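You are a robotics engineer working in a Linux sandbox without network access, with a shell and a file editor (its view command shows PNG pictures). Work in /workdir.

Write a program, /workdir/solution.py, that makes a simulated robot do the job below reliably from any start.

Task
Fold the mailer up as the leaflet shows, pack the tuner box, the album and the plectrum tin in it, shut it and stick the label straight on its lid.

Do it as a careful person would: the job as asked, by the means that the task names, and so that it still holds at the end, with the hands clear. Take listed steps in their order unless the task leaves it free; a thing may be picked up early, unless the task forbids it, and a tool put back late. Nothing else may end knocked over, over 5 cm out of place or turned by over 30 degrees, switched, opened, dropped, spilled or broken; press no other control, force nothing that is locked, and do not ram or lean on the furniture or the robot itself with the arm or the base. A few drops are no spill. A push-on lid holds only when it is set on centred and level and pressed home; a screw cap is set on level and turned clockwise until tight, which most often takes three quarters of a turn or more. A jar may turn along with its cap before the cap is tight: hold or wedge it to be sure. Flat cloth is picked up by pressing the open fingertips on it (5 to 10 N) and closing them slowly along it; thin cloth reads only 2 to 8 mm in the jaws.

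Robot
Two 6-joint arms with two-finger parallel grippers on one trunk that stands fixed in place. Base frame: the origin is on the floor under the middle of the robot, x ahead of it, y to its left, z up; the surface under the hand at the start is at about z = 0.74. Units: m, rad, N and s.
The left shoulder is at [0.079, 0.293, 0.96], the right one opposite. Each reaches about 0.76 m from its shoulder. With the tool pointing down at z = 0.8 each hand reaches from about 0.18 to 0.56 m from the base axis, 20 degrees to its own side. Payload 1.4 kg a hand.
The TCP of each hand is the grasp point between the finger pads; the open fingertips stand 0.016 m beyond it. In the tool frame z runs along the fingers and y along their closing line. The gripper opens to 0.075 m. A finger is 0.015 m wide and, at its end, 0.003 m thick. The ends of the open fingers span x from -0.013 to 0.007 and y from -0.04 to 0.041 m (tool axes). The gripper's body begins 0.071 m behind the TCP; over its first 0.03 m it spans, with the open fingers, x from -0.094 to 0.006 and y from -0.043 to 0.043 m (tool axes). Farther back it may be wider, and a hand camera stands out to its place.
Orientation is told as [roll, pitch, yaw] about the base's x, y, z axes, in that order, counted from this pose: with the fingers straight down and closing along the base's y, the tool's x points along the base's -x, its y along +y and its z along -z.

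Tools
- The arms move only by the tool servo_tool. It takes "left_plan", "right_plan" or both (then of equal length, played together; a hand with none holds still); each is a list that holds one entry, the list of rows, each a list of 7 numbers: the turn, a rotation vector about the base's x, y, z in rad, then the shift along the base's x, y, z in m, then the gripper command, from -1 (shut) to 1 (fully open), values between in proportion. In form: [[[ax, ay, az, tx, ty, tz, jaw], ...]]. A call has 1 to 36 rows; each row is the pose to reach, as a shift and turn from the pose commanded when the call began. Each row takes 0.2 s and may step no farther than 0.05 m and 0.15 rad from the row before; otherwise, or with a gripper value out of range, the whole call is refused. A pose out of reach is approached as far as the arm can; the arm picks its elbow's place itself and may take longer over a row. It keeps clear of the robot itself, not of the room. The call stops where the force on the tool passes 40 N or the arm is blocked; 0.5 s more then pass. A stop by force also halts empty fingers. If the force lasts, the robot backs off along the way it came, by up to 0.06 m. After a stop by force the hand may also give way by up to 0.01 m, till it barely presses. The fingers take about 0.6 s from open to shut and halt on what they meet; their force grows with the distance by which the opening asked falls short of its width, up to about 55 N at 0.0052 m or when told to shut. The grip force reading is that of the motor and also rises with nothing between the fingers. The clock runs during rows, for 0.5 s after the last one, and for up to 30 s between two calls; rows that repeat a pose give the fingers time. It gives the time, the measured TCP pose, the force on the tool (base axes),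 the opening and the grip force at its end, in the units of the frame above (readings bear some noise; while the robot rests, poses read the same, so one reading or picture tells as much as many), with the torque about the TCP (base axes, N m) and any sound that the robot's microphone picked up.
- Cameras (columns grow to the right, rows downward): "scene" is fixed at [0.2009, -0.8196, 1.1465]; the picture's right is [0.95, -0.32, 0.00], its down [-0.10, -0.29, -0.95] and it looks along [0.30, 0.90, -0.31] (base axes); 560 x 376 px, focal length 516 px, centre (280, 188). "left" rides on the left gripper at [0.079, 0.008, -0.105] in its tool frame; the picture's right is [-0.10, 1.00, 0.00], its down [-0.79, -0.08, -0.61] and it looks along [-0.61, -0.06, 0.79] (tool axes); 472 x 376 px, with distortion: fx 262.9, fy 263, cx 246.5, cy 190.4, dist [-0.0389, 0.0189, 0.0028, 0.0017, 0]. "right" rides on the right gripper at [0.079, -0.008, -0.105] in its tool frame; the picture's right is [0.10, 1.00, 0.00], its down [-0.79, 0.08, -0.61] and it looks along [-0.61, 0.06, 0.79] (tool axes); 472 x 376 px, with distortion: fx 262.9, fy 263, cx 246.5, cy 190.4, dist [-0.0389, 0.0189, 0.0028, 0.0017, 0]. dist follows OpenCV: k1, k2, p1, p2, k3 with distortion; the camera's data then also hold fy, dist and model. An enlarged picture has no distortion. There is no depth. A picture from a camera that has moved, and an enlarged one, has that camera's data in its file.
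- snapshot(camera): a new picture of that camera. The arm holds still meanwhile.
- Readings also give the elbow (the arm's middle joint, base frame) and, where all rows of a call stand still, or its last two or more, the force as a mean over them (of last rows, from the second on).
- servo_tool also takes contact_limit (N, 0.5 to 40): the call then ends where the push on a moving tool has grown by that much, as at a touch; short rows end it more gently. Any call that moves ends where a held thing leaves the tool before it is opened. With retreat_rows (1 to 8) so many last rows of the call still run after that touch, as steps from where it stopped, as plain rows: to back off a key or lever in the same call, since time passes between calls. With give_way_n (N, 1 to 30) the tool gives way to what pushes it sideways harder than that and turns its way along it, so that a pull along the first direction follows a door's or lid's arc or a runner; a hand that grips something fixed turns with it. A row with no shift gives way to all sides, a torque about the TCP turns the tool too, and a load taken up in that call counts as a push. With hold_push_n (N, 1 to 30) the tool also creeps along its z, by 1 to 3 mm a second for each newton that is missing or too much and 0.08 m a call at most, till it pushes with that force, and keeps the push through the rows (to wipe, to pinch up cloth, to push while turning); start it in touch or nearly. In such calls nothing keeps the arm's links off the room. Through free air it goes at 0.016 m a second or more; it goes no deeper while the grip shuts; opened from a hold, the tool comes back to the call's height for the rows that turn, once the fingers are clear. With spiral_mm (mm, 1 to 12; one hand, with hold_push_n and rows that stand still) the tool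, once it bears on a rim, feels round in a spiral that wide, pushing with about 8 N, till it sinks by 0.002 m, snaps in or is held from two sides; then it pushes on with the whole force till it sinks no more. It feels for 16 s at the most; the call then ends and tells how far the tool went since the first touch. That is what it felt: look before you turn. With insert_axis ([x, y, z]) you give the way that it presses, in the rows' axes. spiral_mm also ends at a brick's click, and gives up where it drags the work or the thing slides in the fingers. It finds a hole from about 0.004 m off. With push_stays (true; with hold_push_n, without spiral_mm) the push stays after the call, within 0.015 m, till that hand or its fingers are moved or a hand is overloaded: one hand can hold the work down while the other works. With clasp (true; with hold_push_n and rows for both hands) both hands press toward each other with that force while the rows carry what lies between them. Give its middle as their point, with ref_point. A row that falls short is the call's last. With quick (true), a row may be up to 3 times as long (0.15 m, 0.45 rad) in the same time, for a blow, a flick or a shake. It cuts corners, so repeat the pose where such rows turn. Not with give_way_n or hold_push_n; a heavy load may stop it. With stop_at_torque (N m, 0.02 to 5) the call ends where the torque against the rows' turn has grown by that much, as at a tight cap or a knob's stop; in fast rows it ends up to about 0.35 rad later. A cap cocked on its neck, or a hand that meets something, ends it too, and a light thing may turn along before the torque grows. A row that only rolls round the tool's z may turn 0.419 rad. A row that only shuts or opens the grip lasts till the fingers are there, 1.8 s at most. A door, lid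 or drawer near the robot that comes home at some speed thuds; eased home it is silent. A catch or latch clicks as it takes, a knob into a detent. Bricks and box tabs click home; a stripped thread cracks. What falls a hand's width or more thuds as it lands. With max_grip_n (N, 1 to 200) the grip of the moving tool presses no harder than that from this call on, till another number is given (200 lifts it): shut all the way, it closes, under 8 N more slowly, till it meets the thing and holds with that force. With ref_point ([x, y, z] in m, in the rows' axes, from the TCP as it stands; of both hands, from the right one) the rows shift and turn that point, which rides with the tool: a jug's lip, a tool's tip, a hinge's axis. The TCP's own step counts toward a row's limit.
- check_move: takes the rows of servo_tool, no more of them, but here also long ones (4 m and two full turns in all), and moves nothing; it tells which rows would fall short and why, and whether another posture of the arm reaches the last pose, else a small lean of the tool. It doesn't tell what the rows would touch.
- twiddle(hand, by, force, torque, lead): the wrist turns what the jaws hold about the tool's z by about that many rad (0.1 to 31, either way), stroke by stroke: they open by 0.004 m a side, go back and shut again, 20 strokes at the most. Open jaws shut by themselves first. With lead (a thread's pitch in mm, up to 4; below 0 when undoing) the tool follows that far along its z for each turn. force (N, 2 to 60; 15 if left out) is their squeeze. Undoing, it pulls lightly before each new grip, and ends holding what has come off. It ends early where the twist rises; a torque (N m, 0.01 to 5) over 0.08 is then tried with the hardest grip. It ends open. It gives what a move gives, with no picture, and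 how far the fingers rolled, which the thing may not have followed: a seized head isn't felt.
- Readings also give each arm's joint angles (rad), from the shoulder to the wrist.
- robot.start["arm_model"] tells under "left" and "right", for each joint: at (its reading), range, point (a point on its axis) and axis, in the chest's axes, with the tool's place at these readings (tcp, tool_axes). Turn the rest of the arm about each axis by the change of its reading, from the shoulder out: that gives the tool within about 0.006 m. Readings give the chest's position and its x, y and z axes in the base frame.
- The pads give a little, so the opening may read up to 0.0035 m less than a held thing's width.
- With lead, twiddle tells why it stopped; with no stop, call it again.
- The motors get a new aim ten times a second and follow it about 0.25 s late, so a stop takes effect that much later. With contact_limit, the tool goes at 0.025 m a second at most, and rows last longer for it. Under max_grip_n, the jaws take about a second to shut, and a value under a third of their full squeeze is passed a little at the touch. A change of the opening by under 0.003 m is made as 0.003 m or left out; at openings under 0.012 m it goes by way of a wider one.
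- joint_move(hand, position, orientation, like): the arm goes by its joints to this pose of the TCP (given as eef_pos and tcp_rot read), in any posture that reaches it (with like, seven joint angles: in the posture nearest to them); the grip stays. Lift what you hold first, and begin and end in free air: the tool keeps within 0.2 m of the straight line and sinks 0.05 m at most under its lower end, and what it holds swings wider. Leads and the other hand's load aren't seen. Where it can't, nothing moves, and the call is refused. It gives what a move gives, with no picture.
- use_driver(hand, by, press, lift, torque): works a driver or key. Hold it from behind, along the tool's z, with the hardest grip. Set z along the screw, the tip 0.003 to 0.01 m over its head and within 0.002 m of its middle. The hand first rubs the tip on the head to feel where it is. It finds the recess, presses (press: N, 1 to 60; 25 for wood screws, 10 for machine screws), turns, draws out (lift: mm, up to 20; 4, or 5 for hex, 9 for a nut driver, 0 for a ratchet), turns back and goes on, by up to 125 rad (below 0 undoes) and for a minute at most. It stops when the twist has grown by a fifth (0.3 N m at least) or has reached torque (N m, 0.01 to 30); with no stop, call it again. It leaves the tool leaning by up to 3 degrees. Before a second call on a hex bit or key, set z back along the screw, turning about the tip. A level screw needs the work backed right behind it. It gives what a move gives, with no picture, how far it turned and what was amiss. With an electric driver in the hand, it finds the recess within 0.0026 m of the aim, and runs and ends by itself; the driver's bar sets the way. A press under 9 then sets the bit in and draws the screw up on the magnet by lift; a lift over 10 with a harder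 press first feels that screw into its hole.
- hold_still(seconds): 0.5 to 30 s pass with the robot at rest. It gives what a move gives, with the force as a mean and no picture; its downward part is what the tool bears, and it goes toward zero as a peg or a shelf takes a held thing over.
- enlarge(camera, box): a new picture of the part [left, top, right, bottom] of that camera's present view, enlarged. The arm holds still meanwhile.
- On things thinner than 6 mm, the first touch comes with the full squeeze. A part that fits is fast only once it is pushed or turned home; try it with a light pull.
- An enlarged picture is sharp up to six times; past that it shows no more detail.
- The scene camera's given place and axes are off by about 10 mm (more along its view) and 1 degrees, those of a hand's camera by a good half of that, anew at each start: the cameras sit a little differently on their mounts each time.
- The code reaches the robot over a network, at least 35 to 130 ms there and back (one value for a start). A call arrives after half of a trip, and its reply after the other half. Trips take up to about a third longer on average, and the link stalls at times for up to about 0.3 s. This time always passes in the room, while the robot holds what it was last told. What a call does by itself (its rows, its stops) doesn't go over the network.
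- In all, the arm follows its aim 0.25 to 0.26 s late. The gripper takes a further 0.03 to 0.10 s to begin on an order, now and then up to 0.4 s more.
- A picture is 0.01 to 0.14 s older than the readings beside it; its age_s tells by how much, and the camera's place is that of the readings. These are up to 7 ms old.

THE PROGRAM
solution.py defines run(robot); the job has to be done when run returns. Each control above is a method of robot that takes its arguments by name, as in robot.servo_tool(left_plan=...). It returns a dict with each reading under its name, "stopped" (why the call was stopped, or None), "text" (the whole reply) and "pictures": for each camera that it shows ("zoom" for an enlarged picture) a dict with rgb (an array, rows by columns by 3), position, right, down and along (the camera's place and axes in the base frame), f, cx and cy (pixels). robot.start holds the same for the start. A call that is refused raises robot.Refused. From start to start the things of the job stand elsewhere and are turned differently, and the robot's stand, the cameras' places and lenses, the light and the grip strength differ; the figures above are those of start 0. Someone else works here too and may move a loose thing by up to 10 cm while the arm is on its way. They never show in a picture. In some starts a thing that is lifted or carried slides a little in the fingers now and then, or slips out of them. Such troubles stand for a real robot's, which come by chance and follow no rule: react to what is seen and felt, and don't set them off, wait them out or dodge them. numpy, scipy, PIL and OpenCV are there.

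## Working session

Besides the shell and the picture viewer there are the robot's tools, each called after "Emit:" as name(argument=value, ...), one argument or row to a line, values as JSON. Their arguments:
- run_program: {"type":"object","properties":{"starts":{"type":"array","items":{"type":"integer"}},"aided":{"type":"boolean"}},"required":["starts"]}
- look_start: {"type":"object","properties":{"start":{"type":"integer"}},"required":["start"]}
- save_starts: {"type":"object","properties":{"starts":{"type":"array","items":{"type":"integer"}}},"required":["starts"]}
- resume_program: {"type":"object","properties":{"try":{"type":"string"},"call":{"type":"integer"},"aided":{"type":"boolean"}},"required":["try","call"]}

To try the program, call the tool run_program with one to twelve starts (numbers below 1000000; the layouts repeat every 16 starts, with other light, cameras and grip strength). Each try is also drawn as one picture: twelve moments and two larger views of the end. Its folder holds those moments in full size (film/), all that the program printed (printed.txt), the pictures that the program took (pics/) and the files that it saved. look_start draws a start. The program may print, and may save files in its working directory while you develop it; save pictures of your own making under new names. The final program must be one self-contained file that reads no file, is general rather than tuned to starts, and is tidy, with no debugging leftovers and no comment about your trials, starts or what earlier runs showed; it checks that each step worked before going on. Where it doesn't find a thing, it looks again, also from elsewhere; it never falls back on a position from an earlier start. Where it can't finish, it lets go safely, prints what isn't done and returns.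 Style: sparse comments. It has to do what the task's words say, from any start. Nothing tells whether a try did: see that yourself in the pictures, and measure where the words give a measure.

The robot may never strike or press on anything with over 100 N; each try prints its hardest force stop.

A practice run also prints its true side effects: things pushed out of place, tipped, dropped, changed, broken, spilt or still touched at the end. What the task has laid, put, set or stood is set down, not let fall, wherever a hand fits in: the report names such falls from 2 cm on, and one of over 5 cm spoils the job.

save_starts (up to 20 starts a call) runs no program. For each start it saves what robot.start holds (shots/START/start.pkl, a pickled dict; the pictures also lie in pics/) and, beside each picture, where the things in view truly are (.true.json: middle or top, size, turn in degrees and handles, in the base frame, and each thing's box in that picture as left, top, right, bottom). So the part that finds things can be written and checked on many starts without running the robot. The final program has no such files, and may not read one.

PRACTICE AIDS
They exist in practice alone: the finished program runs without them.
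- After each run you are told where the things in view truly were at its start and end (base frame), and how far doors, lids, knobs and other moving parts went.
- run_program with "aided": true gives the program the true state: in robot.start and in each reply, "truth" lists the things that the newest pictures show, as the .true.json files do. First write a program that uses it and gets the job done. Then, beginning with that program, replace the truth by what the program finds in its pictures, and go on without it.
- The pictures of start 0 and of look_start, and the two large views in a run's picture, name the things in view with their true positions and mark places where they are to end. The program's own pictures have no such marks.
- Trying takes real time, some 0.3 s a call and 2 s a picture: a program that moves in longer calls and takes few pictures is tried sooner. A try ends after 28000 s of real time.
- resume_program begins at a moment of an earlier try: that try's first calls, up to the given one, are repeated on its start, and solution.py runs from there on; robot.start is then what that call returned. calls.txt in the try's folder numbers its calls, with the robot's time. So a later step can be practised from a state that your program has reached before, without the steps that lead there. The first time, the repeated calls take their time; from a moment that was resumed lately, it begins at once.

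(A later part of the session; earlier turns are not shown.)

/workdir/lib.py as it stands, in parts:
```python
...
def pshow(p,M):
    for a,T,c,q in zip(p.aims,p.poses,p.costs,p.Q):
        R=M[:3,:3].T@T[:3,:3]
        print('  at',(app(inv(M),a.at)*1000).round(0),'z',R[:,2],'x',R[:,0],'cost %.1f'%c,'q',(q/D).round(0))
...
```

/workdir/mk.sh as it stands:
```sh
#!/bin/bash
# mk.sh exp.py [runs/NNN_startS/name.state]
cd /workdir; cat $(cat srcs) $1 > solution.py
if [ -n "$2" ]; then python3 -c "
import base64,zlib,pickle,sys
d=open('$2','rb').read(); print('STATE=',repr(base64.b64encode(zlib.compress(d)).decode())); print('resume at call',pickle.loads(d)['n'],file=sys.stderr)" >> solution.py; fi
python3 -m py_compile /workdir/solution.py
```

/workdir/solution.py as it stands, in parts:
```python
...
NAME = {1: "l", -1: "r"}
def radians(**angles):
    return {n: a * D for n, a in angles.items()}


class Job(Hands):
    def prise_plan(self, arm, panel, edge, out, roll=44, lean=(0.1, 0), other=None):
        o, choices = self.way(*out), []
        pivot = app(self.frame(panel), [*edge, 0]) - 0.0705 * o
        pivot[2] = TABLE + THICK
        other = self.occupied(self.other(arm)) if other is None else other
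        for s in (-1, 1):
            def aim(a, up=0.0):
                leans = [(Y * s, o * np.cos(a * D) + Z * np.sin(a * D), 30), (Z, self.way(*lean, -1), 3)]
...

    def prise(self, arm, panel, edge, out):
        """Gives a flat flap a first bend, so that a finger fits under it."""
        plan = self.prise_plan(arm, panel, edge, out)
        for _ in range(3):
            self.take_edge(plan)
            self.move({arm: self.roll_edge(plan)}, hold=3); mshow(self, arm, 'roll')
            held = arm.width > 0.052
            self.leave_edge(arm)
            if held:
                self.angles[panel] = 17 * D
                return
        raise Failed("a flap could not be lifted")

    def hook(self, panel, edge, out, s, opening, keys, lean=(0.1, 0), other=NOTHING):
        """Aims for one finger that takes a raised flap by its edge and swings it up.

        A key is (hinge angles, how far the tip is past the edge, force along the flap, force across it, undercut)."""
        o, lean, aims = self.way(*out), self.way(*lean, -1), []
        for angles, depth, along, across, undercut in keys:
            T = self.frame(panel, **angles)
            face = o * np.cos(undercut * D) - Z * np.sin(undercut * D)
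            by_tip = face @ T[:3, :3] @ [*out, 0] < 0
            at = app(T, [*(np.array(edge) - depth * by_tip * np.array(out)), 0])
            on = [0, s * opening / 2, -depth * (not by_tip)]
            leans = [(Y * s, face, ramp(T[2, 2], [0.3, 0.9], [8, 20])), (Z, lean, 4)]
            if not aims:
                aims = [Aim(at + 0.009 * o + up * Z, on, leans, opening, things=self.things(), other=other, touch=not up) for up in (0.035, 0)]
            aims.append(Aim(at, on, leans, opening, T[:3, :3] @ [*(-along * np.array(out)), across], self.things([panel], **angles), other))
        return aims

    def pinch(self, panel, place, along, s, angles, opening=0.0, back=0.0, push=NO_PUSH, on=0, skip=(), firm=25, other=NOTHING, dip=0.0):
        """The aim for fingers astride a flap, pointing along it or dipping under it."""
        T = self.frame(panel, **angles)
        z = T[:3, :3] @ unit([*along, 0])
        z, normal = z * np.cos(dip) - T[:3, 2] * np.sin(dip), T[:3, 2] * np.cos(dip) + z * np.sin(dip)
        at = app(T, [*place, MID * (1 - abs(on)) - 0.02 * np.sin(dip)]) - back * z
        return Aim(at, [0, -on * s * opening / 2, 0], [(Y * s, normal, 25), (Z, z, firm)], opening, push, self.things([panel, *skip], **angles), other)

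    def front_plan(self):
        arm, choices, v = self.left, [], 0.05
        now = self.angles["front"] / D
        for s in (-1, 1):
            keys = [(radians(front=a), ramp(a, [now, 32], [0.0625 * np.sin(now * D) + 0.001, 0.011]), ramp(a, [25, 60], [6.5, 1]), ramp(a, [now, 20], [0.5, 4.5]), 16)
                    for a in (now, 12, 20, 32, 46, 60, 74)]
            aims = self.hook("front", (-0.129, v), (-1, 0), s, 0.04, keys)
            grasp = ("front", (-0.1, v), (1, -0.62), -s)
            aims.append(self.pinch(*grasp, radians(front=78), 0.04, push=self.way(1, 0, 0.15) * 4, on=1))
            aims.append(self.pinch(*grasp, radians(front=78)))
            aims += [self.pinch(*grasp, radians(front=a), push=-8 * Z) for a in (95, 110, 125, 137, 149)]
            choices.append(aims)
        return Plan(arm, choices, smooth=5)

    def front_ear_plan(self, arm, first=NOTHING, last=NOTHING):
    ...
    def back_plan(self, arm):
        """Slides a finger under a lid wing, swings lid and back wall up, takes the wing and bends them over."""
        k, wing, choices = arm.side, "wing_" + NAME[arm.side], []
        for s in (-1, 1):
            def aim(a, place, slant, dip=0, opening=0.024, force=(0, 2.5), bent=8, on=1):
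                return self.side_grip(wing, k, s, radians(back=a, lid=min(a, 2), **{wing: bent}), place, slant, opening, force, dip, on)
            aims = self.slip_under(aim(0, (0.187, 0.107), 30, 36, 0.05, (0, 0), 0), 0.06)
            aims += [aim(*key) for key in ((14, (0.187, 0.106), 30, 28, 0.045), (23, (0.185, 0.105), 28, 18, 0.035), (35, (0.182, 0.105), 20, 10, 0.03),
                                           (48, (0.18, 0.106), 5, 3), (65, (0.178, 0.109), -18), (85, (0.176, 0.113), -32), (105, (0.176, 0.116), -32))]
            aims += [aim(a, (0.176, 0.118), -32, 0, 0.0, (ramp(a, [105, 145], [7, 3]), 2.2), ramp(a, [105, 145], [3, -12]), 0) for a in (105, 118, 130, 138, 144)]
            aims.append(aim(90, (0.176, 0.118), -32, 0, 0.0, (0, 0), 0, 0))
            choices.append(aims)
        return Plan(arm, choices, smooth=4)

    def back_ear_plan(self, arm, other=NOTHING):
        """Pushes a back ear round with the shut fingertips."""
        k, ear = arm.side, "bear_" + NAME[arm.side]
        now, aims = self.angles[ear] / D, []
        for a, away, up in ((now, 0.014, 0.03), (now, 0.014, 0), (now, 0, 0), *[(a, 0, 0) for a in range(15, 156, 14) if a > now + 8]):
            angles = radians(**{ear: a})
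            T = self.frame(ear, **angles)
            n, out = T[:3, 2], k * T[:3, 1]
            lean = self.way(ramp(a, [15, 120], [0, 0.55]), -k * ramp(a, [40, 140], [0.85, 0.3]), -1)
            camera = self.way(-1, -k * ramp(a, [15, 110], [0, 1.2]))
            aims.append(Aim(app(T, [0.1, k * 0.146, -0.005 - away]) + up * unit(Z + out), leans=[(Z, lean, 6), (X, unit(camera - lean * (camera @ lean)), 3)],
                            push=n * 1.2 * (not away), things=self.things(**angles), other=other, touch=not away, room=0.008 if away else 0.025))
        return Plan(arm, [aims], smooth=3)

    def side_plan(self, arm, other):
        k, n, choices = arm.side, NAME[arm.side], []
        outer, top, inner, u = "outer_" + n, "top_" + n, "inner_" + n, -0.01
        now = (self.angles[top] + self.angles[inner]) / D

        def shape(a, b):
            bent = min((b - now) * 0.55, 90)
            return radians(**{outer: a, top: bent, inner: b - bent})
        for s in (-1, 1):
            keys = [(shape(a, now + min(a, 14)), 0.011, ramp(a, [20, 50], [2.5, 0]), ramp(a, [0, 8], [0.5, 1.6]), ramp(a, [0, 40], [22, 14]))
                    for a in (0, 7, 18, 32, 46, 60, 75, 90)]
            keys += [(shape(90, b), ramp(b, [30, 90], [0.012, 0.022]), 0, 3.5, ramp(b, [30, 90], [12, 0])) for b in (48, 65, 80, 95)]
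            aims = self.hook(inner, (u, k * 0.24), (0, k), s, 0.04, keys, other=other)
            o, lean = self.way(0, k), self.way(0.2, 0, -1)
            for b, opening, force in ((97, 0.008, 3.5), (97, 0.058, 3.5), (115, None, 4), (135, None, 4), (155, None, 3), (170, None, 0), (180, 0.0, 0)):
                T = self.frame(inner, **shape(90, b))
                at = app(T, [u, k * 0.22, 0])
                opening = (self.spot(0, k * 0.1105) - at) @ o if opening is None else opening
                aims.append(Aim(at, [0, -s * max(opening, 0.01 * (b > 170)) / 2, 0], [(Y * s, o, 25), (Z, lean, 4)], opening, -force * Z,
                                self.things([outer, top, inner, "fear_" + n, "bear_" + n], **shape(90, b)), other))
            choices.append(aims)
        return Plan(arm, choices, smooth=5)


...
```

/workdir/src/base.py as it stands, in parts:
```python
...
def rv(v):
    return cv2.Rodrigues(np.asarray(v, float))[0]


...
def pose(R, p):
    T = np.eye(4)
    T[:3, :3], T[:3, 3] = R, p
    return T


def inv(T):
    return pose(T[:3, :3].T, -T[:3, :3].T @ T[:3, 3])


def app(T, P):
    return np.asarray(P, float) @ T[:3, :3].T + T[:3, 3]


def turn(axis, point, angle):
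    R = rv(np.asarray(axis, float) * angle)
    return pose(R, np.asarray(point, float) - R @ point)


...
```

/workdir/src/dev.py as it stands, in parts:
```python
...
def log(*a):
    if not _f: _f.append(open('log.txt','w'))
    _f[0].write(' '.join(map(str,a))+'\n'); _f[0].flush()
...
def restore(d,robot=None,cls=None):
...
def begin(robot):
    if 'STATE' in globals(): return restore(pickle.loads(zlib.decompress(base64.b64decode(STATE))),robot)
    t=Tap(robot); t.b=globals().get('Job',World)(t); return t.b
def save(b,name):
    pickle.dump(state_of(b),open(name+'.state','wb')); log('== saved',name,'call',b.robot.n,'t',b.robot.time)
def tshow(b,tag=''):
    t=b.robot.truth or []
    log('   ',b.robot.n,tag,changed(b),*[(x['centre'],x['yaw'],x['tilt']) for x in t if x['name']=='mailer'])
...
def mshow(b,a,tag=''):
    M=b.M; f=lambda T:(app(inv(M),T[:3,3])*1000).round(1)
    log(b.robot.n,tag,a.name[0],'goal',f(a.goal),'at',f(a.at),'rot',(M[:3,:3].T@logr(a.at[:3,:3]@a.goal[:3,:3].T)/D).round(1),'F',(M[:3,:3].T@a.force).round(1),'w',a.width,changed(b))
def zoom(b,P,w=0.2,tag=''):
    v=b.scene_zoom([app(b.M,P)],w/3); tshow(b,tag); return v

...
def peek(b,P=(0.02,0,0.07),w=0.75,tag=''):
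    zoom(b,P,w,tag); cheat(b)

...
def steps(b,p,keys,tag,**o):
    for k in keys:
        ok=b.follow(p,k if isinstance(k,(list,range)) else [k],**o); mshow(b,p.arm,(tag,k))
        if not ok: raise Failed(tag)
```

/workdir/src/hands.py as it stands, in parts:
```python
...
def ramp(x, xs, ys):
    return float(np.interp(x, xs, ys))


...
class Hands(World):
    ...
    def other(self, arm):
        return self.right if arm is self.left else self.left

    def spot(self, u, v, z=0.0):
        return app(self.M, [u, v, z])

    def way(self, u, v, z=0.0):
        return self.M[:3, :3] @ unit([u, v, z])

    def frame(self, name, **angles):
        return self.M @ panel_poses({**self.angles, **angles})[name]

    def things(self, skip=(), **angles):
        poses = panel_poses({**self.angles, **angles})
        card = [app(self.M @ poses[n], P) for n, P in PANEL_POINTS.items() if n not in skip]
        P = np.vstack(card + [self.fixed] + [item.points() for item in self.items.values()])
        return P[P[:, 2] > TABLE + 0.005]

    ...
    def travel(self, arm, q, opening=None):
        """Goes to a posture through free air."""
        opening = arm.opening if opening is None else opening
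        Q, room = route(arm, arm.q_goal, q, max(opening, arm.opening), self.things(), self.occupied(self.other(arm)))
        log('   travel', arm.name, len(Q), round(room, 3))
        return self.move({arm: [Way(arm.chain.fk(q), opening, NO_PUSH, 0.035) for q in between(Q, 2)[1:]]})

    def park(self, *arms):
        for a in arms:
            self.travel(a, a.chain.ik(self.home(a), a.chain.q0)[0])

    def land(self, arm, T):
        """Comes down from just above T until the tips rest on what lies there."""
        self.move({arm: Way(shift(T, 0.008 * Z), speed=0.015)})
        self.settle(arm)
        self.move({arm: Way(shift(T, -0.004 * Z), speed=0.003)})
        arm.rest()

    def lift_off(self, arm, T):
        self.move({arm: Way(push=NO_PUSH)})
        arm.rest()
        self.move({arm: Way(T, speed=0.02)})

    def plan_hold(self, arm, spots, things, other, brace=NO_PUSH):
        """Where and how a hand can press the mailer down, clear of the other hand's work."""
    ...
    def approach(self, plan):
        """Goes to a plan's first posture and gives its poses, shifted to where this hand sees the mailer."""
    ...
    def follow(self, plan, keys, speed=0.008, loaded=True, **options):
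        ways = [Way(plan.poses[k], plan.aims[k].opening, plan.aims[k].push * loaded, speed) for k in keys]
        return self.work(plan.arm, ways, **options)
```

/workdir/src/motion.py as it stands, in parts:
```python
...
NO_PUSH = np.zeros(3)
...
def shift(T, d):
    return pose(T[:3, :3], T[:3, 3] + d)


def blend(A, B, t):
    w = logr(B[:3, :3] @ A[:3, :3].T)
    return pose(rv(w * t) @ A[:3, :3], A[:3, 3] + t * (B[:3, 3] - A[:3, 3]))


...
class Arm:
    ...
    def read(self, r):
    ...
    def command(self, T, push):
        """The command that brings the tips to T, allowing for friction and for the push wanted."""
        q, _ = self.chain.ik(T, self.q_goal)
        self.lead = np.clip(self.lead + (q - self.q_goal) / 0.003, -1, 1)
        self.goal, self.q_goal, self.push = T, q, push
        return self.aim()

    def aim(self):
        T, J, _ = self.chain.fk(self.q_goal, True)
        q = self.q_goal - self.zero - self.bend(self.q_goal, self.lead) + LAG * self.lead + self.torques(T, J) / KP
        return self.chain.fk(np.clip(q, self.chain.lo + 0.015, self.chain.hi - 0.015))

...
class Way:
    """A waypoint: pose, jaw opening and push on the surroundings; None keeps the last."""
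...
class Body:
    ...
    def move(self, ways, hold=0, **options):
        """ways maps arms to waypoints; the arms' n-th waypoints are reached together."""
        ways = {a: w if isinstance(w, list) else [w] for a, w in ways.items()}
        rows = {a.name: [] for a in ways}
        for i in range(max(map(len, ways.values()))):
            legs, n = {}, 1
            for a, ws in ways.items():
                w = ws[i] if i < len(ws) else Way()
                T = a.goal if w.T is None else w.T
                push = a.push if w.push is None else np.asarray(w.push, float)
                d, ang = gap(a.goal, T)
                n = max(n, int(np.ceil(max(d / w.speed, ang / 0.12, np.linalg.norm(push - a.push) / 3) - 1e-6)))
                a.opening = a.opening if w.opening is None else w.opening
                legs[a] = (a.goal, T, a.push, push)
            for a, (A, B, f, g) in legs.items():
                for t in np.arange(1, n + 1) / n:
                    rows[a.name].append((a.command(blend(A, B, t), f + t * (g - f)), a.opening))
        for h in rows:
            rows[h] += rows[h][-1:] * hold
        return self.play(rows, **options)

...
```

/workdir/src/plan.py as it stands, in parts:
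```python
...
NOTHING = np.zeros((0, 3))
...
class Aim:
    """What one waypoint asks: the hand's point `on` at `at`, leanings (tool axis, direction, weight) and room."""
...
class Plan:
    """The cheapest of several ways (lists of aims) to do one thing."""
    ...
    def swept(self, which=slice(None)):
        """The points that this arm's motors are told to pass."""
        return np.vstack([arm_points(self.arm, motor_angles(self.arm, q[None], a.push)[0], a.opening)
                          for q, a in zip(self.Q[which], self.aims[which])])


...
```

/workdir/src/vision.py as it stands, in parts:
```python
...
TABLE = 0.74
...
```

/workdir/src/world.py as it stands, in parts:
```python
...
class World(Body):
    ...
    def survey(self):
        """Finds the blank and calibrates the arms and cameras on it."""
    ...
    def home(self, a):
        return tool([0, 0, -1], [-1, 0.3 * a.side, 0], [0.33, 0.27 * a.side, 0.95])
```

View /workdir/pics/m.png

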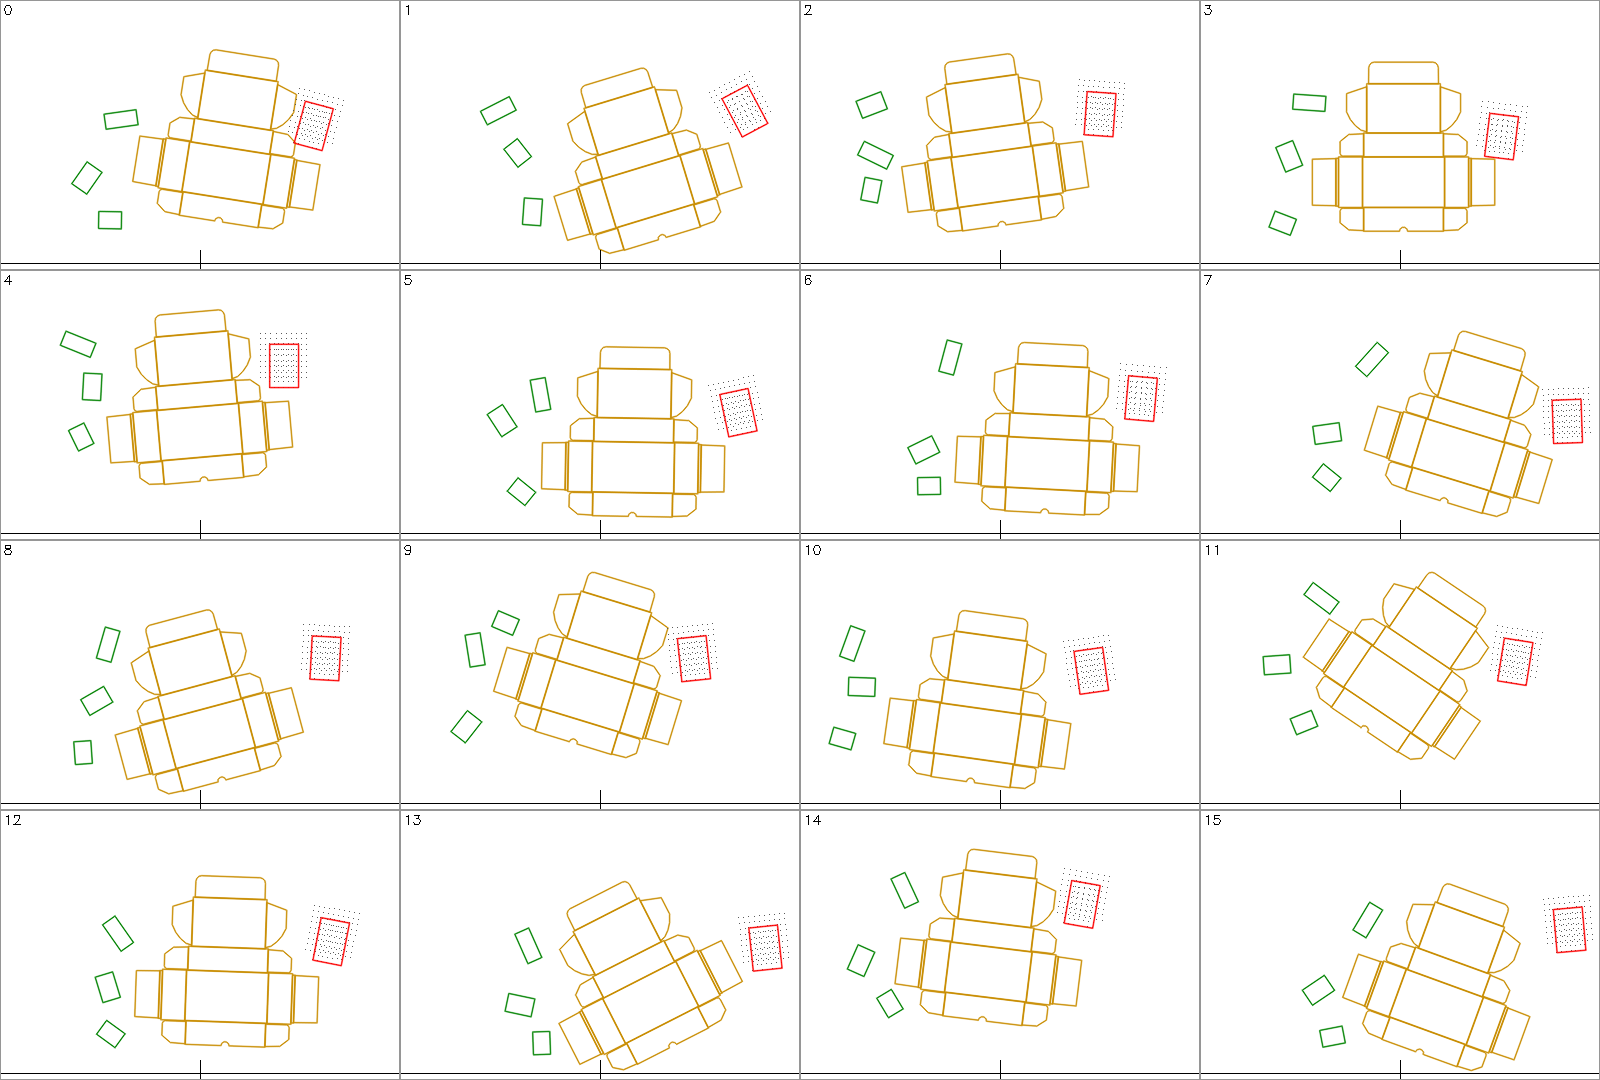

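```bash
cd /workdir
python3 - <<'E'
s=open('src/job.py').read()
s=s.replace('class Job(Hands):','class Folds(Hands):\n    """How the hands go about each fold."""\n')
a=s.index('    def hook('); b=s.index('    def pinch(')
s=s[:a]+'''    def hook(self, panel, edge, out, s, opening, keys, lean=(0.1, 0), other=NOTHING):
        """Aims for a finger that takes a raised flap by its edge and swings it up; shut fingers use their outside.

        A key is (hinge angles, how far the tip is past the edge, force along the flap, force across it, undercut)."""
        o, lean, aims = self.way(*out), self.way(*lean, -1), []
        for angles, depth, along, across, undercut in keys:
            T = self.frame(panel, **angles)
            by_tip = (o * np.cos(undercut * D) - Z * np.sin(undercut * D)) @ T[:3, :3] @ [*out, 0] < 0
            at, up = app(T, [*(np.array(edge) - depth * by_tip * np.array(out)), 0]), depth * (not by_tip)
            on = [0, s * (opening / 2 if opening else -0.003 - 0.19 * up), -up]
            tilt = (undercut + (0 if opening else 11)) * D
            leans = [(Y * s, o * np.cos(tilt) - Z * np.sin(tilt), ramp(T[2, 2], [0.3, 0.9], [8, 20])), (Z, lean, 4)]
            if not aims:
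                aims = [Aim(at + 0.009 * o + up * Z, on, leans, opening, things=self.things(), other=other, touch=not up) for up in (0.035, 0)]
            aims.append(Aim(at, on, leans, opening, T[:3, :3] @ [*(-along * np.array(out)), across], self.things([panel], **angles), other))
        return aims

'''+s[b:]
s=s.replace('''    def front_plan(self):
        arm, choices, v = self.left, [], 0.05''','''    def front_plan(self, arm):
        """Hooks the front wall up, takes it between the fingers and bends it over."""
        choices, v = [], 0.05 * arm.side''').replace('(1, -0.62), -s)','(1, -0.62 * arm.side), -s)').replace('(95, 110, 125, 137, 149)','(92, 110, 125, 139, 152)')
s=s.replace('''            aims += [aim(a, (0.176, 0.118), -32, 0, 0.0, (ramp(a, [105, 145], [7, 3]), 2.2), ramp(a, [105, 145], [3, -12]), 0) for a in (105, 118, 130, 138, 144)]
''','''            aims += [aim(105, (0.176, 0.118), -32, 0, 0.0, (4, 2.2), bent, 0) for bent in (5, -24)]
            aims += [aim(a, (0.176, 0.118), -32, 0, 0.0, (ramp(a, [105, 145], [7, 3]), 2.2), ramp(a, [125, 150], [-2, -12]), 0) for a in (105, 120, 132, 142, 149)]
''')
s=s.replace("((now, 0.014, 0.03), (now, 0.014, 0), (now, 0, 0), *[(a, 0, 0) for a in range(15, 156, 14) if a > now + 8])","((now, 0.016, 0.03), (now, 0.016, 0), (now, 0, 0), *[(a, 0, 0) for a in range(19, 160, 14) if a > now + 8])")
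a=s.index('    def side_plan')
s=s[:a]+'''    def upright_plan(self, arm):
        """Brings the back wall upright by a push on a lid wing."""
        k, wing, aims = arm.side, "wing_" + NAME[arm.side], []
        now = min(self.angles["back"] / D, 80)
        for a, away, out in ((now, 0.02, 0.05), (now, 0.02, 0), (now, 0, 0), ((now + 100) / 2, 0, 0), (100, 0, 0)):
            T = self.frame(wing, back=a * D)
            aims.append(Aim(app(T, [0.2, k * (0.125 + out), -0.005 - away]), leans=[(Z, self.way(-0.1, -k, -0.8), 4), (X, self.way(-1, 0), 1)],
                            push=T[:3, 2] * 0.7 * (not away), things=self.things(back=a * D), touch=not away, room=0.012))
        return Plan(arm, [aims], smooth=3)

    def side_plan(self, arm):
        """Hooks a side wall up, rolls its inner half over and squeezes it home."""
        k, n, choices = arm.side, NAME[arm.side], []
        outer, top, inner, u = "outer_" + n, "top_" + n, "inner_" + n, -0.01
        now = (self.angles[top] + self.angles[inner]) / D

        def shape(a, b):
            bent = ramp(b, [now, 100, 180], [0, 25, 90])
            return radians(**{outer: a, top: bent, inner: b - bent})
        for s in (-1, 1):
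            keys = [(shape(a, now + min(a, 16)), 0.012, ramp(a, [20, 50], [2.5, 0]), ramp(a, [0, 8], [0.5, 1.3]), ramp(a, [0, 45], [24, 12]))
                    for a in (0, 7, 18, 32, 46, 60, 75, 90)]
            aims = self.hook(inner, (u, k * 0.24), (0, k), s, 0.0, keys)
            o, lean = self.way(0, k), self.way(0.2, 0, -1)
            for b, tilt, spare, force in ((42, 20, 0.015, 2), (58, 18, 0.012, 2.5), (74, 16, 0.006, 3), (90, 14, 0.002, 3.5), (105, 11, 0, 4), (120, 8, 0, 4),
                                          (135, 5, 0, 4), (150, 2, 0, 3), (165, 0, 0, 2), (180, 0, -0.01, 2)):
                at = app(self.frame(inner, **shape(90, b)), [u, k * 0.221, 0])
                opening = max(((self.spot(0, k * 0.1095) - at) @ o + spare) / np.cos(tilt * D), 0)
                leans = [(Y * s, o * np.cos(tilt * D) - Z * np.sin(tilt * D), 25), (Z, lean, 4)]
                aims.append(Aim(at, [0, -s * (max(opening, 0.01) / 2 + ramp(b, [74, 105], [0.003, 0])), 0], leans, opening, -force * Z,
                                self.things([outer, top, inner, "fear_" + n, "bear_" + n], **shape(90, b))))
            choices.append(aims)
        return Plan(arm, choices, smooth=5)
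'''
open('src/folds.py','w').write(s)
open('srcs','w').write('src/base.py src/motion.py src/vision.py src/plan.py src/world.py src/hands.py src/folds.py src/job.py src/dev.py\n')
E
cat > src/job.py <<'E'


class Job(Folds):
    def open_off(self, arm, opening=0.03, back=0.06):
        self.move({arm: Way(opening=opening, push=NO_PUSH)}, hold=2)
        self.move({arm: Way(shift(arm.goal, -back * arm.goal[:3, 2]))})

    def let_up(self, hold):
        self.lift_off(hold.arm, hold.poses[0])

    def slide(self, arms, goal):
        """Slides the mailer over the table with the hands that pinch it."""
        self.move({a: Way(goal @ inv(self.M) @ a.goal, speed=0.012) for a in arms})
        self.M = goal

    def raise_front(self):
        L, R = self.left, self.right
        for _ in range(3):
            self.prise(R, "front", (-0.129, -0.06), (-1, 0), 22)
            self.look()
            if self.angles["front"] > 3.5 * D:
                break
        plan = self.front_plan(R); log(np.round(plan.costs))
        hold = self.plan_hold(L, [(0.03, 0.02), (0.03, 0.05)], self.things(front=90 * D), plan.swept(slice(0, 11)), self.way(-1, 0) * 5)
        poses = self.approach(plan)
        self.hold(hold)
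        self.land(R, poses[1])
        T = shift(poses[2], self.way(1, 0) * 0.002)
        T[2, 3] = R.at[2, 3] - 0.002
        self.move({R: Way(T, speed=0.004)})
        self.follow(plan, range(2, 11), 0.006)
        self.move({R: Way()}, hold=3); mshow(self, R, 'grasp')
        self.let_up(hold)
        self.park(L)
        self.follow(plan, range(11, 16), 0.005); self.look('over')
        self.robot.hold_still(seconds=20)
        self.follow(plan, (14, 13, 12, 11))
        self.move({R: Way(opening=0.03, push=NO_PUSH)}, hold=2)
        self.look('front')
        self.move({R: Way(opening=0.0)}, hold=3)

    def raise_back(self):
        L, R = self.left, self.right
        self.slide([R], self.station); self.look('slid')
        plan = self.back_plan(L); log(np.round(plan.costs))
        swing = np.vstack([self.things(back=a * D) for a in (10, 45, 70, 90, 104)])
        hold = self.plan_hold(R, [(-0.01, -0.02), (-0.02, -0.04), (-0.02, -0.06)], swing, plan.swept(slice(0, 12)), self.way(1, 0) * 2); log(hold.cost, hold.choice)
        poses = self.approach(plan)
        self.land(L, poses[1])
        down = R.goal
        self.move({R: Way(turn(self.way(1, 0), down[:3, 3], 1.5 * D) @ turn(self.way(0, 1), self.spot(0.316, 0), 7 * D) @ down, speed=0.01)})
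        T = poses[2].copy()
        T[2, 3] = L.at[2, 3] - 0.001
        self.move({L: Way(T, speed=0.005)}); zoom(self, (0.08, 0.05, 0.03), 0.5)
        self.move({R: Way(down, speed=0.01)})
        self.open_off(R, 0.02)
        self.hold(hold)
        before = self.M
        self.look('under'); save(self, 'under')
        plan.poses = [self.M @ inv(before) @ T for T in plan.poses]
        self.follow(plan, range(3, 10)); self.look('swung')
        self.follow(plan, [10])
        self.move({L: Way()}, hold=3)
        self.follow(plan, (11, 12)); mshow(self, L, 'wing')
        self.let_up(hold)
        self.park(R)
        self.follow(plan, range(13, 17)); self.look('over')
        self.robot.hold_still(seconds=20)
        self.follow(plan, (15, 14, 13, 12, 17), 0.01, False)
        self.open_off(L, 0.035, 0.07)
        self.park(L)
        self.look('back')

    def fold_front_ears(self):
        arms = self.left, self.right
        plans = {a: self.front_ear_plan(a) for a in arms}; log(*[np.round(p.costs) for p in plans.values()])
        for a in arms:
            self.approach(plans[a])
            self.follow(plans[a], [1])
        self.move({a: Way(plans[a].poses[2], 0.0) for a in arms}, hold=3)
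        for a in arms:
            self.follow(plans[a], range(3, 10))
            self.robot.hold_still(seconds=4); tshow(self)
            self.follow(plans[a], (8, 7, 6))
        self.look()
        self.slide(arms, self.station)
        self.move({a: Way(opening=0.02) for a in arms}, hold=2)
        self.move({a: Way(shift(a.goal, -0.05 * a.goal[:3, 2])) for a in arms})
        self.park(*arms)
        self.look('fears')

    def hold_beside(self, plan):
        k = plan.arm.side
        hold = self.plan_hold(self.other(plan.arm), [(0.0, -k * 0.03), (0.0, -k * 0.05), (0.01, -k * 0.065)], self.things(), plan.swept(), self.way(0, k))
        log(np.round(plan.costs), hold.cost, hold.choice)
        self.approach(plan)
        self.hold(hold)
        return hold

    def fold_back_ear(self, arm):
        plan = self.back_ear_plan(arm)
        hold, n = self.hold_beside(plan), len(plan.Q)
        self.follow(plan, range(1, n))
        self.robot.hold_still(seconds=4); tshow(self)
        self.follow(plan, range(n - 2, n - 8, -1), loaded=False)
        self.move({arm: Way(shift(arm.goal, -0.06 * arm.goal[:3, 2]))})
        self.look('ear')
        plan = self.upright_plan(arm); log(np.round(plan.costs))
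        self.travel(arm, plan.Q[0])
        self.follow(plan, range(1, 5)); tshow(self)
        self.follow(plan, (3, 1, 0), 0.015, False)
        self.let_up(hold)
        self.park(hold.arm, arm)
        self.look('upright')

    def fold_side(self, arm):
        plan = self.side_plan(arm)
        hold = self.hold_beside(plan); save(self, 'held%d' % arm.side)
        for ks in ([1, 2, [3, 4], [5, 6], [7, 8], 9], [10, 11, 12, 13], [14, 15, 16], [17, 18, 19]):
            steps(self, plan, ks, 'side', speed=0.005); zoom(self, (0, 0.08 * arm.side, 0.05), 0.35)
        self.open_off(arm, 0.025)
        self.let_up(hold)
        self.park(hold.arm, arm)
        self.look('side')
E
python3 - <<'E'
s=open('/workdir/src/folds.py').read()
s=s.replace('''    def prise(self, arm, panel, edge, out):''','''    def prise(self, arm, panel, edge, out, roll=44):''').replace("plan = self.prise_plan(arm, panel, edge, out)","plan = self.prise_plan(arm, panel, edge, out, roll)")
open('/workdir/src/folds.py','w').write(s)
s=open('/workdir/src/dev.py').read()
s+='''
def _look(b,tag=''):
    peek(b,tag=tag)
if not hasattr(Job,'look'): Job.look=_look
'''
open('/workdir/src/dev.py','w').write(s)
E
cat > t1.py <<'E'
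from lib import *
b=restore(pickle.load(open('runs/023_start3/survey.state','rb'))); L,R=b.left,b.right
print(b.M[:3,3],b.items.keys())
b.M=pose(np.eye(3),[0.375,0.01,TABLE])
b.angles.update(radians(front=5,inner_l=16,inner_r=16))
def sh(n,p): print(n,p.choice,np.round(p.costs))
sh('front',b.front_plan(R))
b.angles['front']=86*D
p=b.back_plan(L); sh('back',p); pshow(p,b.M)
b.angles['back']=84*D
for a in (L,R): p=b.front_ear_plan(a); sh('fear',p)
pshow(p,b.M)
b.angles.update(radians(fear_l=88,fear_r=88))
for a in (L,R): sh('bear',b.back_ear_plan(a)); sh('up',b.upright_plan(a))
b.angles.update(radians(bear_l=88,bear_r=88))
for a in (L,R): p=b.side_plan(a); sh('side',p)
pshow(p,b.M); print([round(a.opening,3) for a in p.aims])
E
python3 t1.py
```

```text
[ 0.35 -0.01  0.74] dict_keys(['tuner box', 'album', 'plectrum tin'])
front 1 [ 1.  1.  0.  1.  1.  1.  1.  1.  2.  0.  1.  0.  0.  0.  1. 19.]
back 0 [ 1.  5.  4.  0.  3.  4.  5.  2.  1.  1.  2.  9.  0.  0.  3. 10. 21.  4.]
  at [157. 159.  35.] z [ 0.56 -0.6  -0.57] x [-0.77 -0.63 -0.11] cost 1.4 q [  1.  43. 112. -20.  54.  52.]
  at [157. 159.   0.] z [ 0.62 -0.52 -0.59] x [-0.72 -0.67 -0.16] cost 4.9 q [  3.  47. 115. -30.  61.  54.]
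  at [187. 107.   0.] z [ 0.58 -0.56 -0.59] x [-0.76 -0.63 -0.16] cost 4.2 q [  9.  52. 103. -23.  62.  56.]
  at [186. 107.  23.] z [ 0.5  -0.73 -0.46] x [-0.86 -0.43 -0.26] cost 0.3 q [  5.  53. 101. -26.  47.  44.]
  at [178. 106.  44.] z [ 0.36 -0.88 -0.31] x [-0.9  -0.24 -0.37] cost 2.7 q [  3.  56.  97. -25.  31.  33.]
  at [162. 106.  66.] z [ 0.21 -0.95 -0.23] x [-0.82 -0.05 -0.56] cost 3.5 q [  2.  54.  94. -15.  19.  13.]
  at [142. 106.  86.] z [ 0.12 -0.97 -0.23] x [-0.68  0.09 -0.73] cost 4.8 q [  2.  50.  94.   2.  16. -13.]
  at [112. 109. 103.] z [ 0.09 -0.97 -0.24] x [-0.41  0.19 -0.89] cost 1.6 q [  2.  41. 103.   9.  16. -39.]
  at [ 74. 113. 111.] z [ 0.13 -0.91 -0.39] x [-0.1   0.38 -0.92] cost 1.4 q [  5.  26. 120.   6.  26. -57.]
  at [ 35. 116. 106.] z [ 0.23 -0.84 -0.49] x [ 0.17  0.53 -0.83] cost 1.2 q [  9.  13. 138.  -8.  37. -65.]
  at [ 35. 118. 106.] z [ 0.19 -0.84 -0.51] x [ 0.21  0.54 -0.82] cost 1.7 q [  8.  15. 133.   1.  36. -72.]
  at [ 45. 116. 109.] z [-0.07 -0.76 -0.65] x [ 0.45  0.56 -0.7 ] cost 9.2 q [  10.   25.  109.   41.   41. -106.]
  at [ 37. 118. 107.] z [ 0.12 -0.85 -0.52] x [ 0.28  0.53 -0.8 ] cost 0.2 q [  7.  18. 127.  12.  34. -82.]
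  at [ 11. 118.  96.] z [ 0.24 -0.85 -0.47] x [ 0.47  0.52 -0.71] cost 0.2 q [  9.  12. 147. -17.  36. -82.]
  at [ -7. 118.  83.] z [ 0.28 -0.86 -0.43] x [ 0.63  0.5  -0.59] cost 3.0 q [  9.  15. 157. -35.  37. -89.]
  at [-19. 118.  70.] z [ 0.27 -0.87 -0.42] x [ 0.75  0.46 -0.47] cost 10.4 q [  9.  20. 161. -46.  36. -99.]
  at [-26. 118.  60.] z [ 0.22 -0.88 -0.42] x [ 0.82  0.4  -0.4 ] cost 21.0 q [   8.   24.  161.  -44.   33. -109.]
  at [ 65. 118. 111.] z [ 0.07 -0.86 -0.5 ] x [ 0.05  0.5  -0.86] cost 3.9 q [  6.  26. 113.  23.  32. -75.]
fear 0 [0. 0. 0. 0. 0. 1. 0. 1. 0. 0. 0.]
fear 0 [3. 2. 2. 0. 0. 1. 0. 1. 0. 0. 0.]
  at [ -72. -146.   84.] z [ 0.06  0.03 -1.  ] x [-0.06  1.    0.03] cost 2.8 q [ 26.   6. 133.  37.  90. 113.]
  at [ -69. -146.   34.] z [ 0.06  0.03 -1.  ] x [-0.05  1.    0.03] cost 2.4 q [ 26.  15. 136.  25.  90. 113.]
  at [ -69. -146.   34.] z [ 0.06  0.03 -1.  ] x [-0.05  1.    0.03] cost 2.4 q [ 26.  15. 136.  25.  90. 113.]
  at [ -55. -144.   35.] z [ 0.07  0.   -1.  ] x [-0.34  0.94 -0.02] cost 0.0 q [ 25.  19. 129.  28.  92.  95.]
  at [ -40. -134.   36.] z [ 0.07 -0.   -1.  ] x [-0.71  0.71 -0.05] cost 0.0 q [ 26.  25. 120.  32.  92.  71.]
  at [ -30. -119.   37.] z [ 0.09 -0.01 -1.  ] x [-0.94  0.33 -0.09] cost 0.7 q [ 30.  29. 112.  34.  93.  49.]
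  at [ -28. -104.   37.] z [ 0.08  0.   -1.  ] x [-1.   -0.03 -0.08] cost 0.2 q [ 33.  34. 105.  38.  93.  31.]
  at [-31. -90.  37.] z [ 0.1   0.   -0.99] x [-0.92 -0.38 -0.1 ] cost 1.0 q [ 38.  35. 103.  38.  93.  15.]
  at [-38. -78.  36.] z [ 0.07  0.   -1.  ] x [-0.74 -0.67 -0.05] cost 0.0 q [41. 37. 99. 41. 93. -1.]
  at [-50. -69.  35.] z [ 0.07 -0.   -1.  ] x [-0.47 -0.88 -0.03] cost 0.0 q [ 46.  37. 101.  40.  93. -16.]
  at [ -31. -104.   87.] z [ 0.07  0.   -1.  ] x [-1.   -0.04 -0.07] cost 0.0 q [ 33.  28. 101.  48.  92.  31.]
bear 0 [0. 0. 0. 0. 0. 0. 0. 0. 0. 0. 0. 1. 2. 4.]
up 0 [0. 0. 0. 0. 0.]
bear 0 [ 0.  1. 77. 59. 27. 14.  8.  5.  3.  1.  0.  1.  2.  5.]
up 0 [0. 0. 0. 0. 0.]
side 1 [6. 6. 6. 5. 4. 3. 2. 2. 2. 2. 2. 1. 1. 1. 1. 0. 0. 0. 0. 0.]
side 0 [ 9.  9. 11.  7.  5.  4.  3.  2.  2.  2.  2.  1.  1.  1.  1.  0.  0.  0.  0.  0.]
  at [ -10. -247.   52.] z [ 0.58  0.46 -0.67] x [-0.81  0.34 -0.47] cost 8.8 q [ -8.  16. 153. -26.  58.  15.]
  at [ -10. -247.   17.] z [ 0.58  0.43 -0.69] x [-0.81  0.34 -0.47] cost 9.3 q [ -7.  26. 153. -37.  60.  16.]
  at [ -10. -238.   17.] z [ 0.59  0.41 -0.7 ] x [-0.81  0.34 -0.48] cost 11.0 q [ -4.  26. 154. -39.  63.  18.]
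  at [ -10. -232.   40.] z [ 0.48  0.45 -0.75] x [-0.88  0.26 -0.4 ] cost 6.9 q [ -3.  19. 147. -16.  61.  14.]
  at [ -10. -215.   70.] z [ 0.38  0.43 -0.82] x [-0.92  0.2  -0.33] cost 5.1 q [  1.  13. 139.   2.  65.  14.]
  at [ -10. -196.   94.] z [ 0.31  0.38 -0.87] x [-0.95  0.14 -0.28] cost 3.5 q [  7.  11. 131.  15.  70.  16.]
  at [ -10. -171.  113.] z [ 0.27  0.34 -0.9 ] x [-0.96  0.11 -0.24] cost 2.5 q [ 13.  11. 125.  24.  75.  20.]
  at [ -10. -142.  112.] z [ 0.23  0.32 -0.92] x [-0.97  0.09 -0.21] cost 2.3 q [ 18.  12. 120.  28.  76.  24.]
  at [ -10. -112.  117.] z [ 0.22  0.33 -0.92] x [-0.98  0.08 -0.2 ] cost 2.3 q [ 23.  14. 116.  30.  77.  28.]
  at [-10. -82. 115.] z [ 0.22  0.35 -0.91] x [-0.98  0.07 -0.21] cost 2.4 q [ 27.  17. 114.  28.  78.  31.]
  at [-10. -79. 104.] z [ 0.21  0.32 -0.92] x [-0.98  0.07 -0.2 ] cost 1.8 q [ 25.  18. 117.  26.  78.  29.]
  at [-10. -71.  95.] z [ 0.23  0.29 -0.93] x [-0.97  0.07 -0.22] cost 1.5 q [ 27.  19. 117.  24.  81.  31.]
  at [-10. -65.  84.] z [ 0.24  0.26 -0.94] x [-0.97  0.07 -0.23] cost 1.2 q [ 29.  20. 117.  23.  83.  32.]
  at [-10. -62.  73.] z [ 0.25  0.23 -0.94] x [-0.97  0.06 -0.24] cost 0.9 q [ 30.  22. 117.  21.  86.  33.]
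  at [-10. -63.  61.] z [ 0.26  0.18 -0.95] x [-0.97  0.05 -0.26] cost 0.6 q [ 32.  24. 116.  21.  89.  34.]
  at [-10. -66.  50.] z [ 0.27  0.13 -0.96] x [-0.96  0.04 -0.26] cost 0.4 q [ 33.  26. 115.  22.  92.  34.]
  at [-10. -71.  39.] z [ 0.27  0.08 -0.96] x [-0.96  0.02 -0.27] cost 0.2 q [ 34.  28. 114.  22.  95.  34.]
  at [-10. -79.  31.] z [ 0.27  0.03 -0.96] x [-0.96  0.01 -0.27] cost 0.1 q [ 35.  30. 114.  23.  97.  35.]
  at [-10. -89.  25.] z [ 0.28  0.   -0.96] x [-0.96  0.   -0.28] cost 0.1 q [ 35.  31. 113.  23.  99.  34.]
  at [ -10. -100.   22.] z [ 0.28 -0.   -0.96] x [-0.96 -0.   -0.28] cost 0.2 q [ 35.  30. 115.  22.  99.  34.]
[0.0, 0.0, 0.0, 0.0, 0.0, 0.0, 0.0, 0.0, 0.0, 0.0, np.float64(0.048), np.float64(0.053), np.float64(0.052), np.float64(0.051), np.float64(0.048), np.float64(0.044), np.float64(0.039), np.float64(0.031), np.float64(0.021), 0]
```

```bash
cd /workdir && python3 - <<'E'
s=open('src/motion.py').read()
s=s.replace('''                a.opening = a.opening if w.opening is None else w.opening
                legs[a] = (a.goal, T, a.push, push)
            for a, (A, B, f, g) in legs.items():
                for t in np.arange(1, n + 1) / n:
                    rows[a.name].append((a.command(blend(A, B, t), f + t * (g - f)), a.opening))''','''                legs[a] = (a.goal, T, a.push, push, a.opening)
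                a.opening = a.opening if w.opening is None else w.opening
            for a, (A, B, f, g, was) in legs.items():
                for t in np.arange(1, n + 1) / n:
                    rows[a.name].append((a.command(blend(A, B, t), f + t * (g - f)), was + t * (a.opening - was)))''')
open('src/motion.py','w').write(s)
s=open('src/folds.py').read()
s=s.replace('''            o, lean = self.way(0, k), self.way(0.2, 0, -1)
''','''            for aim, opening in zip(aims[-3:], (0.014, 0.026, 0.038)):
                aim.opening, aim.on = opening, aim.on - Y * s * opening / 2
            o, lean = self.way(0, k), self.way(0.2, 0, -1)
''')
open('src/folds.py','w').write(s)
E
cat > exp/e31.py <<'E'
def run(robot):
    b=begin(robot); L,R=b.left,b.right
    b.station=pose(rv(Z*-6*D),[0.365,0.012,TABLE])
    for a in (L,R):
        b.prise(a,'inner_'+NAME[a.side],(0.0,a.side*0.24),(0,a.side)); b.park(a)
    b.raise_front(); save(b,'front')
    b.raise_back(); save(b,'back')
    b.fold_front_ears(); save(b,'fears')
    for a in (L,R): b.fold_back_ear(a)
    save(b,'bears')
    for a in (L,R): b.fold_side(a); save(b,'side%d'%a.side)
E
./mk.sh exp/e31.py runs/023_start3/survey.state
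```

```text
resume at call 31
```

Emit:
resume_program(
  try="023_start3",
  call=31,
  aided=true,
)

```text
start 3: the program ran to its end; ended at 635 s after 271 calls; force stops 3, the hardest at 40 N; side effects: none; picture: runs/045_start3/film.png
truly, at the start (base frame, m): mailer middle [0.364, -0.008, 0.741], turned -90.0 degrees; tuner box middle [0.432, 0.293, 0.749], turned 22.0 degrees; mailer inside top [0.368, -0.008, 0.743], turned -90.0 degrees; album middle [0.573, 0.24, 0.748], turned 86.0 degrees; plectrum tin middle [0.256, 0.31, 0.748], turned -111.0 degrees; label middle [0.484, -0.266, 0.815], turned -97.0 degrees; mailer front wall middle [0.266, -0.007, 0.741], turned to 0.0 degrees (shut 90.0, open 0.0); mailer right front ear middle [0.266, -0.142, 0.741], turned to -0.0 degrees (shut 90.0, open 0.0); mailer left inner wall middle [0.365, 0.201, 0.741], turned to 0.0 degrees (shut 90.0, open 0.0); mailer right outer wall middle [0.362, -0.148, 0.741], turned to 0.0 degrees (shut 90.0, open 0.0); mailer left wall top middle [0.365, 0.167, 0.741], turned to 0.0 degrees (shut 90.0, open 0.0); mailer right wall top middle [0.362, -0.183, 0.741], turned to 0.0 degrees (shut 90.0, open 0.0); mailer left outer wall middle [0.365, 0.132, 0.741], turned to 0.0 degrees (shut 90.0, open 0.0); mailer left front ear middle [0.268, 0.128, 0.741], turned to -0.0 degrees (shut 90.0, open 0.0); mailer right inner wall middle [0.362, -0.217, 0.741], turned to 0.0 degrees (shut 90.0, open 0.0); mailer back wall middle [0.462, -0.009, 0.741], turned to -0.0 degrees (shut 90.0, open 0.0)
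truly, at the end (base frame, m): mailer middle [0.348, -0.007, 0.742], turned -87.0 degrees; tuner box middle [0.43, 0.297, 0.749], turned 17.0 degrees; mailer inside top [0.352, -0.006, 0.743], turned -87.0 degrees; album middle [0.573, 0.24, 0.748], turned 86.0 degrees; plectrum tin middle [0.256, 0.31, 0.748], turned -111.0 degrees; label middle [0.484, -0.266, 0.815], turned -97.0 degrees; mailer right inner wall middle [0.358, -0.207, 0.763], turned to 44.8 degrees (shut 90.0, open 0.0); mailer left inner wall middle [0.338, 0.202, 0.745], turned to 6.5 degrees (shut 90.0, open 0.0); mailer right wall top middle [0.357, -0.181, 0.742], turned to -0.5 degrees (shut 90.0, open 0.0); mailer left wall top middle [0.339, 0.168, 0.742], turned to 0.0 degrees (shut 90.0, open 0.0); mailer right front ear middle [0.314, -0.115, 0.774], turned to 87.2 degrees (shut 90.0, open 0.0); label feeder middle [0.51, -0.269, 0.777], turned -97.0 degrees; mailer left back ear middle [0.423, 0.118, 0.778], turned to 58.0 degrees (shut 90.0, open 0.0); mailer right outer wall middle [0.355, -0.146, 0.742], turned to 0.1 degrees (shut 90.0, open 0.0); mailer left front ear middle [0.303, 0.099, 0.774], turned to 85.1 degrees (shut 90.0, open 0.0); mailer right back ear middle [0.432, -0.105, 0.782], turned to 94.0 degrees (shut 90.0, open 0.0)
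truly, parts that move: mailer front wall turns from 90 (shut) to 0 (open) degrees: 0 at the start, 0 to 146.3 on the way, 84.5 at the end; mailer right front ear turns from 90 (shut) to 0 (open) degrees: -0 at the start, -23.7 to 150.6 on the way, 87.2 at the end; mailer left inner wall turns from 90 (shut) to 0 (open) degrees: 0 at the start, 0 to 6.5 on the way, 6.5 at the end; mailer right outer wall turns from 90 (shut) to 0 (open) degrees: 0 at the start, -2.3 to 3.5 on the way, 0.1 at the end; mailer left wall top turns from 90 (shut) to 0 (open) degrees: 0 at the start, -0.3 to 0.7 on the way, 0 at the end; mailer right wall top turns from 90 (shut) to 0 (open) degrees: 0 at the start, -7.5 to 5.5 on the way, -0.5 at the end; mailer left outer wall turns from 90 (shut) to 0 (open) degrees: 0 at the start, -0.1 to 2.1 on the way, 0 at the end; mailer left front ear turns from 90 (shut) to 0 (open) degrees: -0 at the start, -23.7 to 147.4 on the way, 85.1 at the end
```

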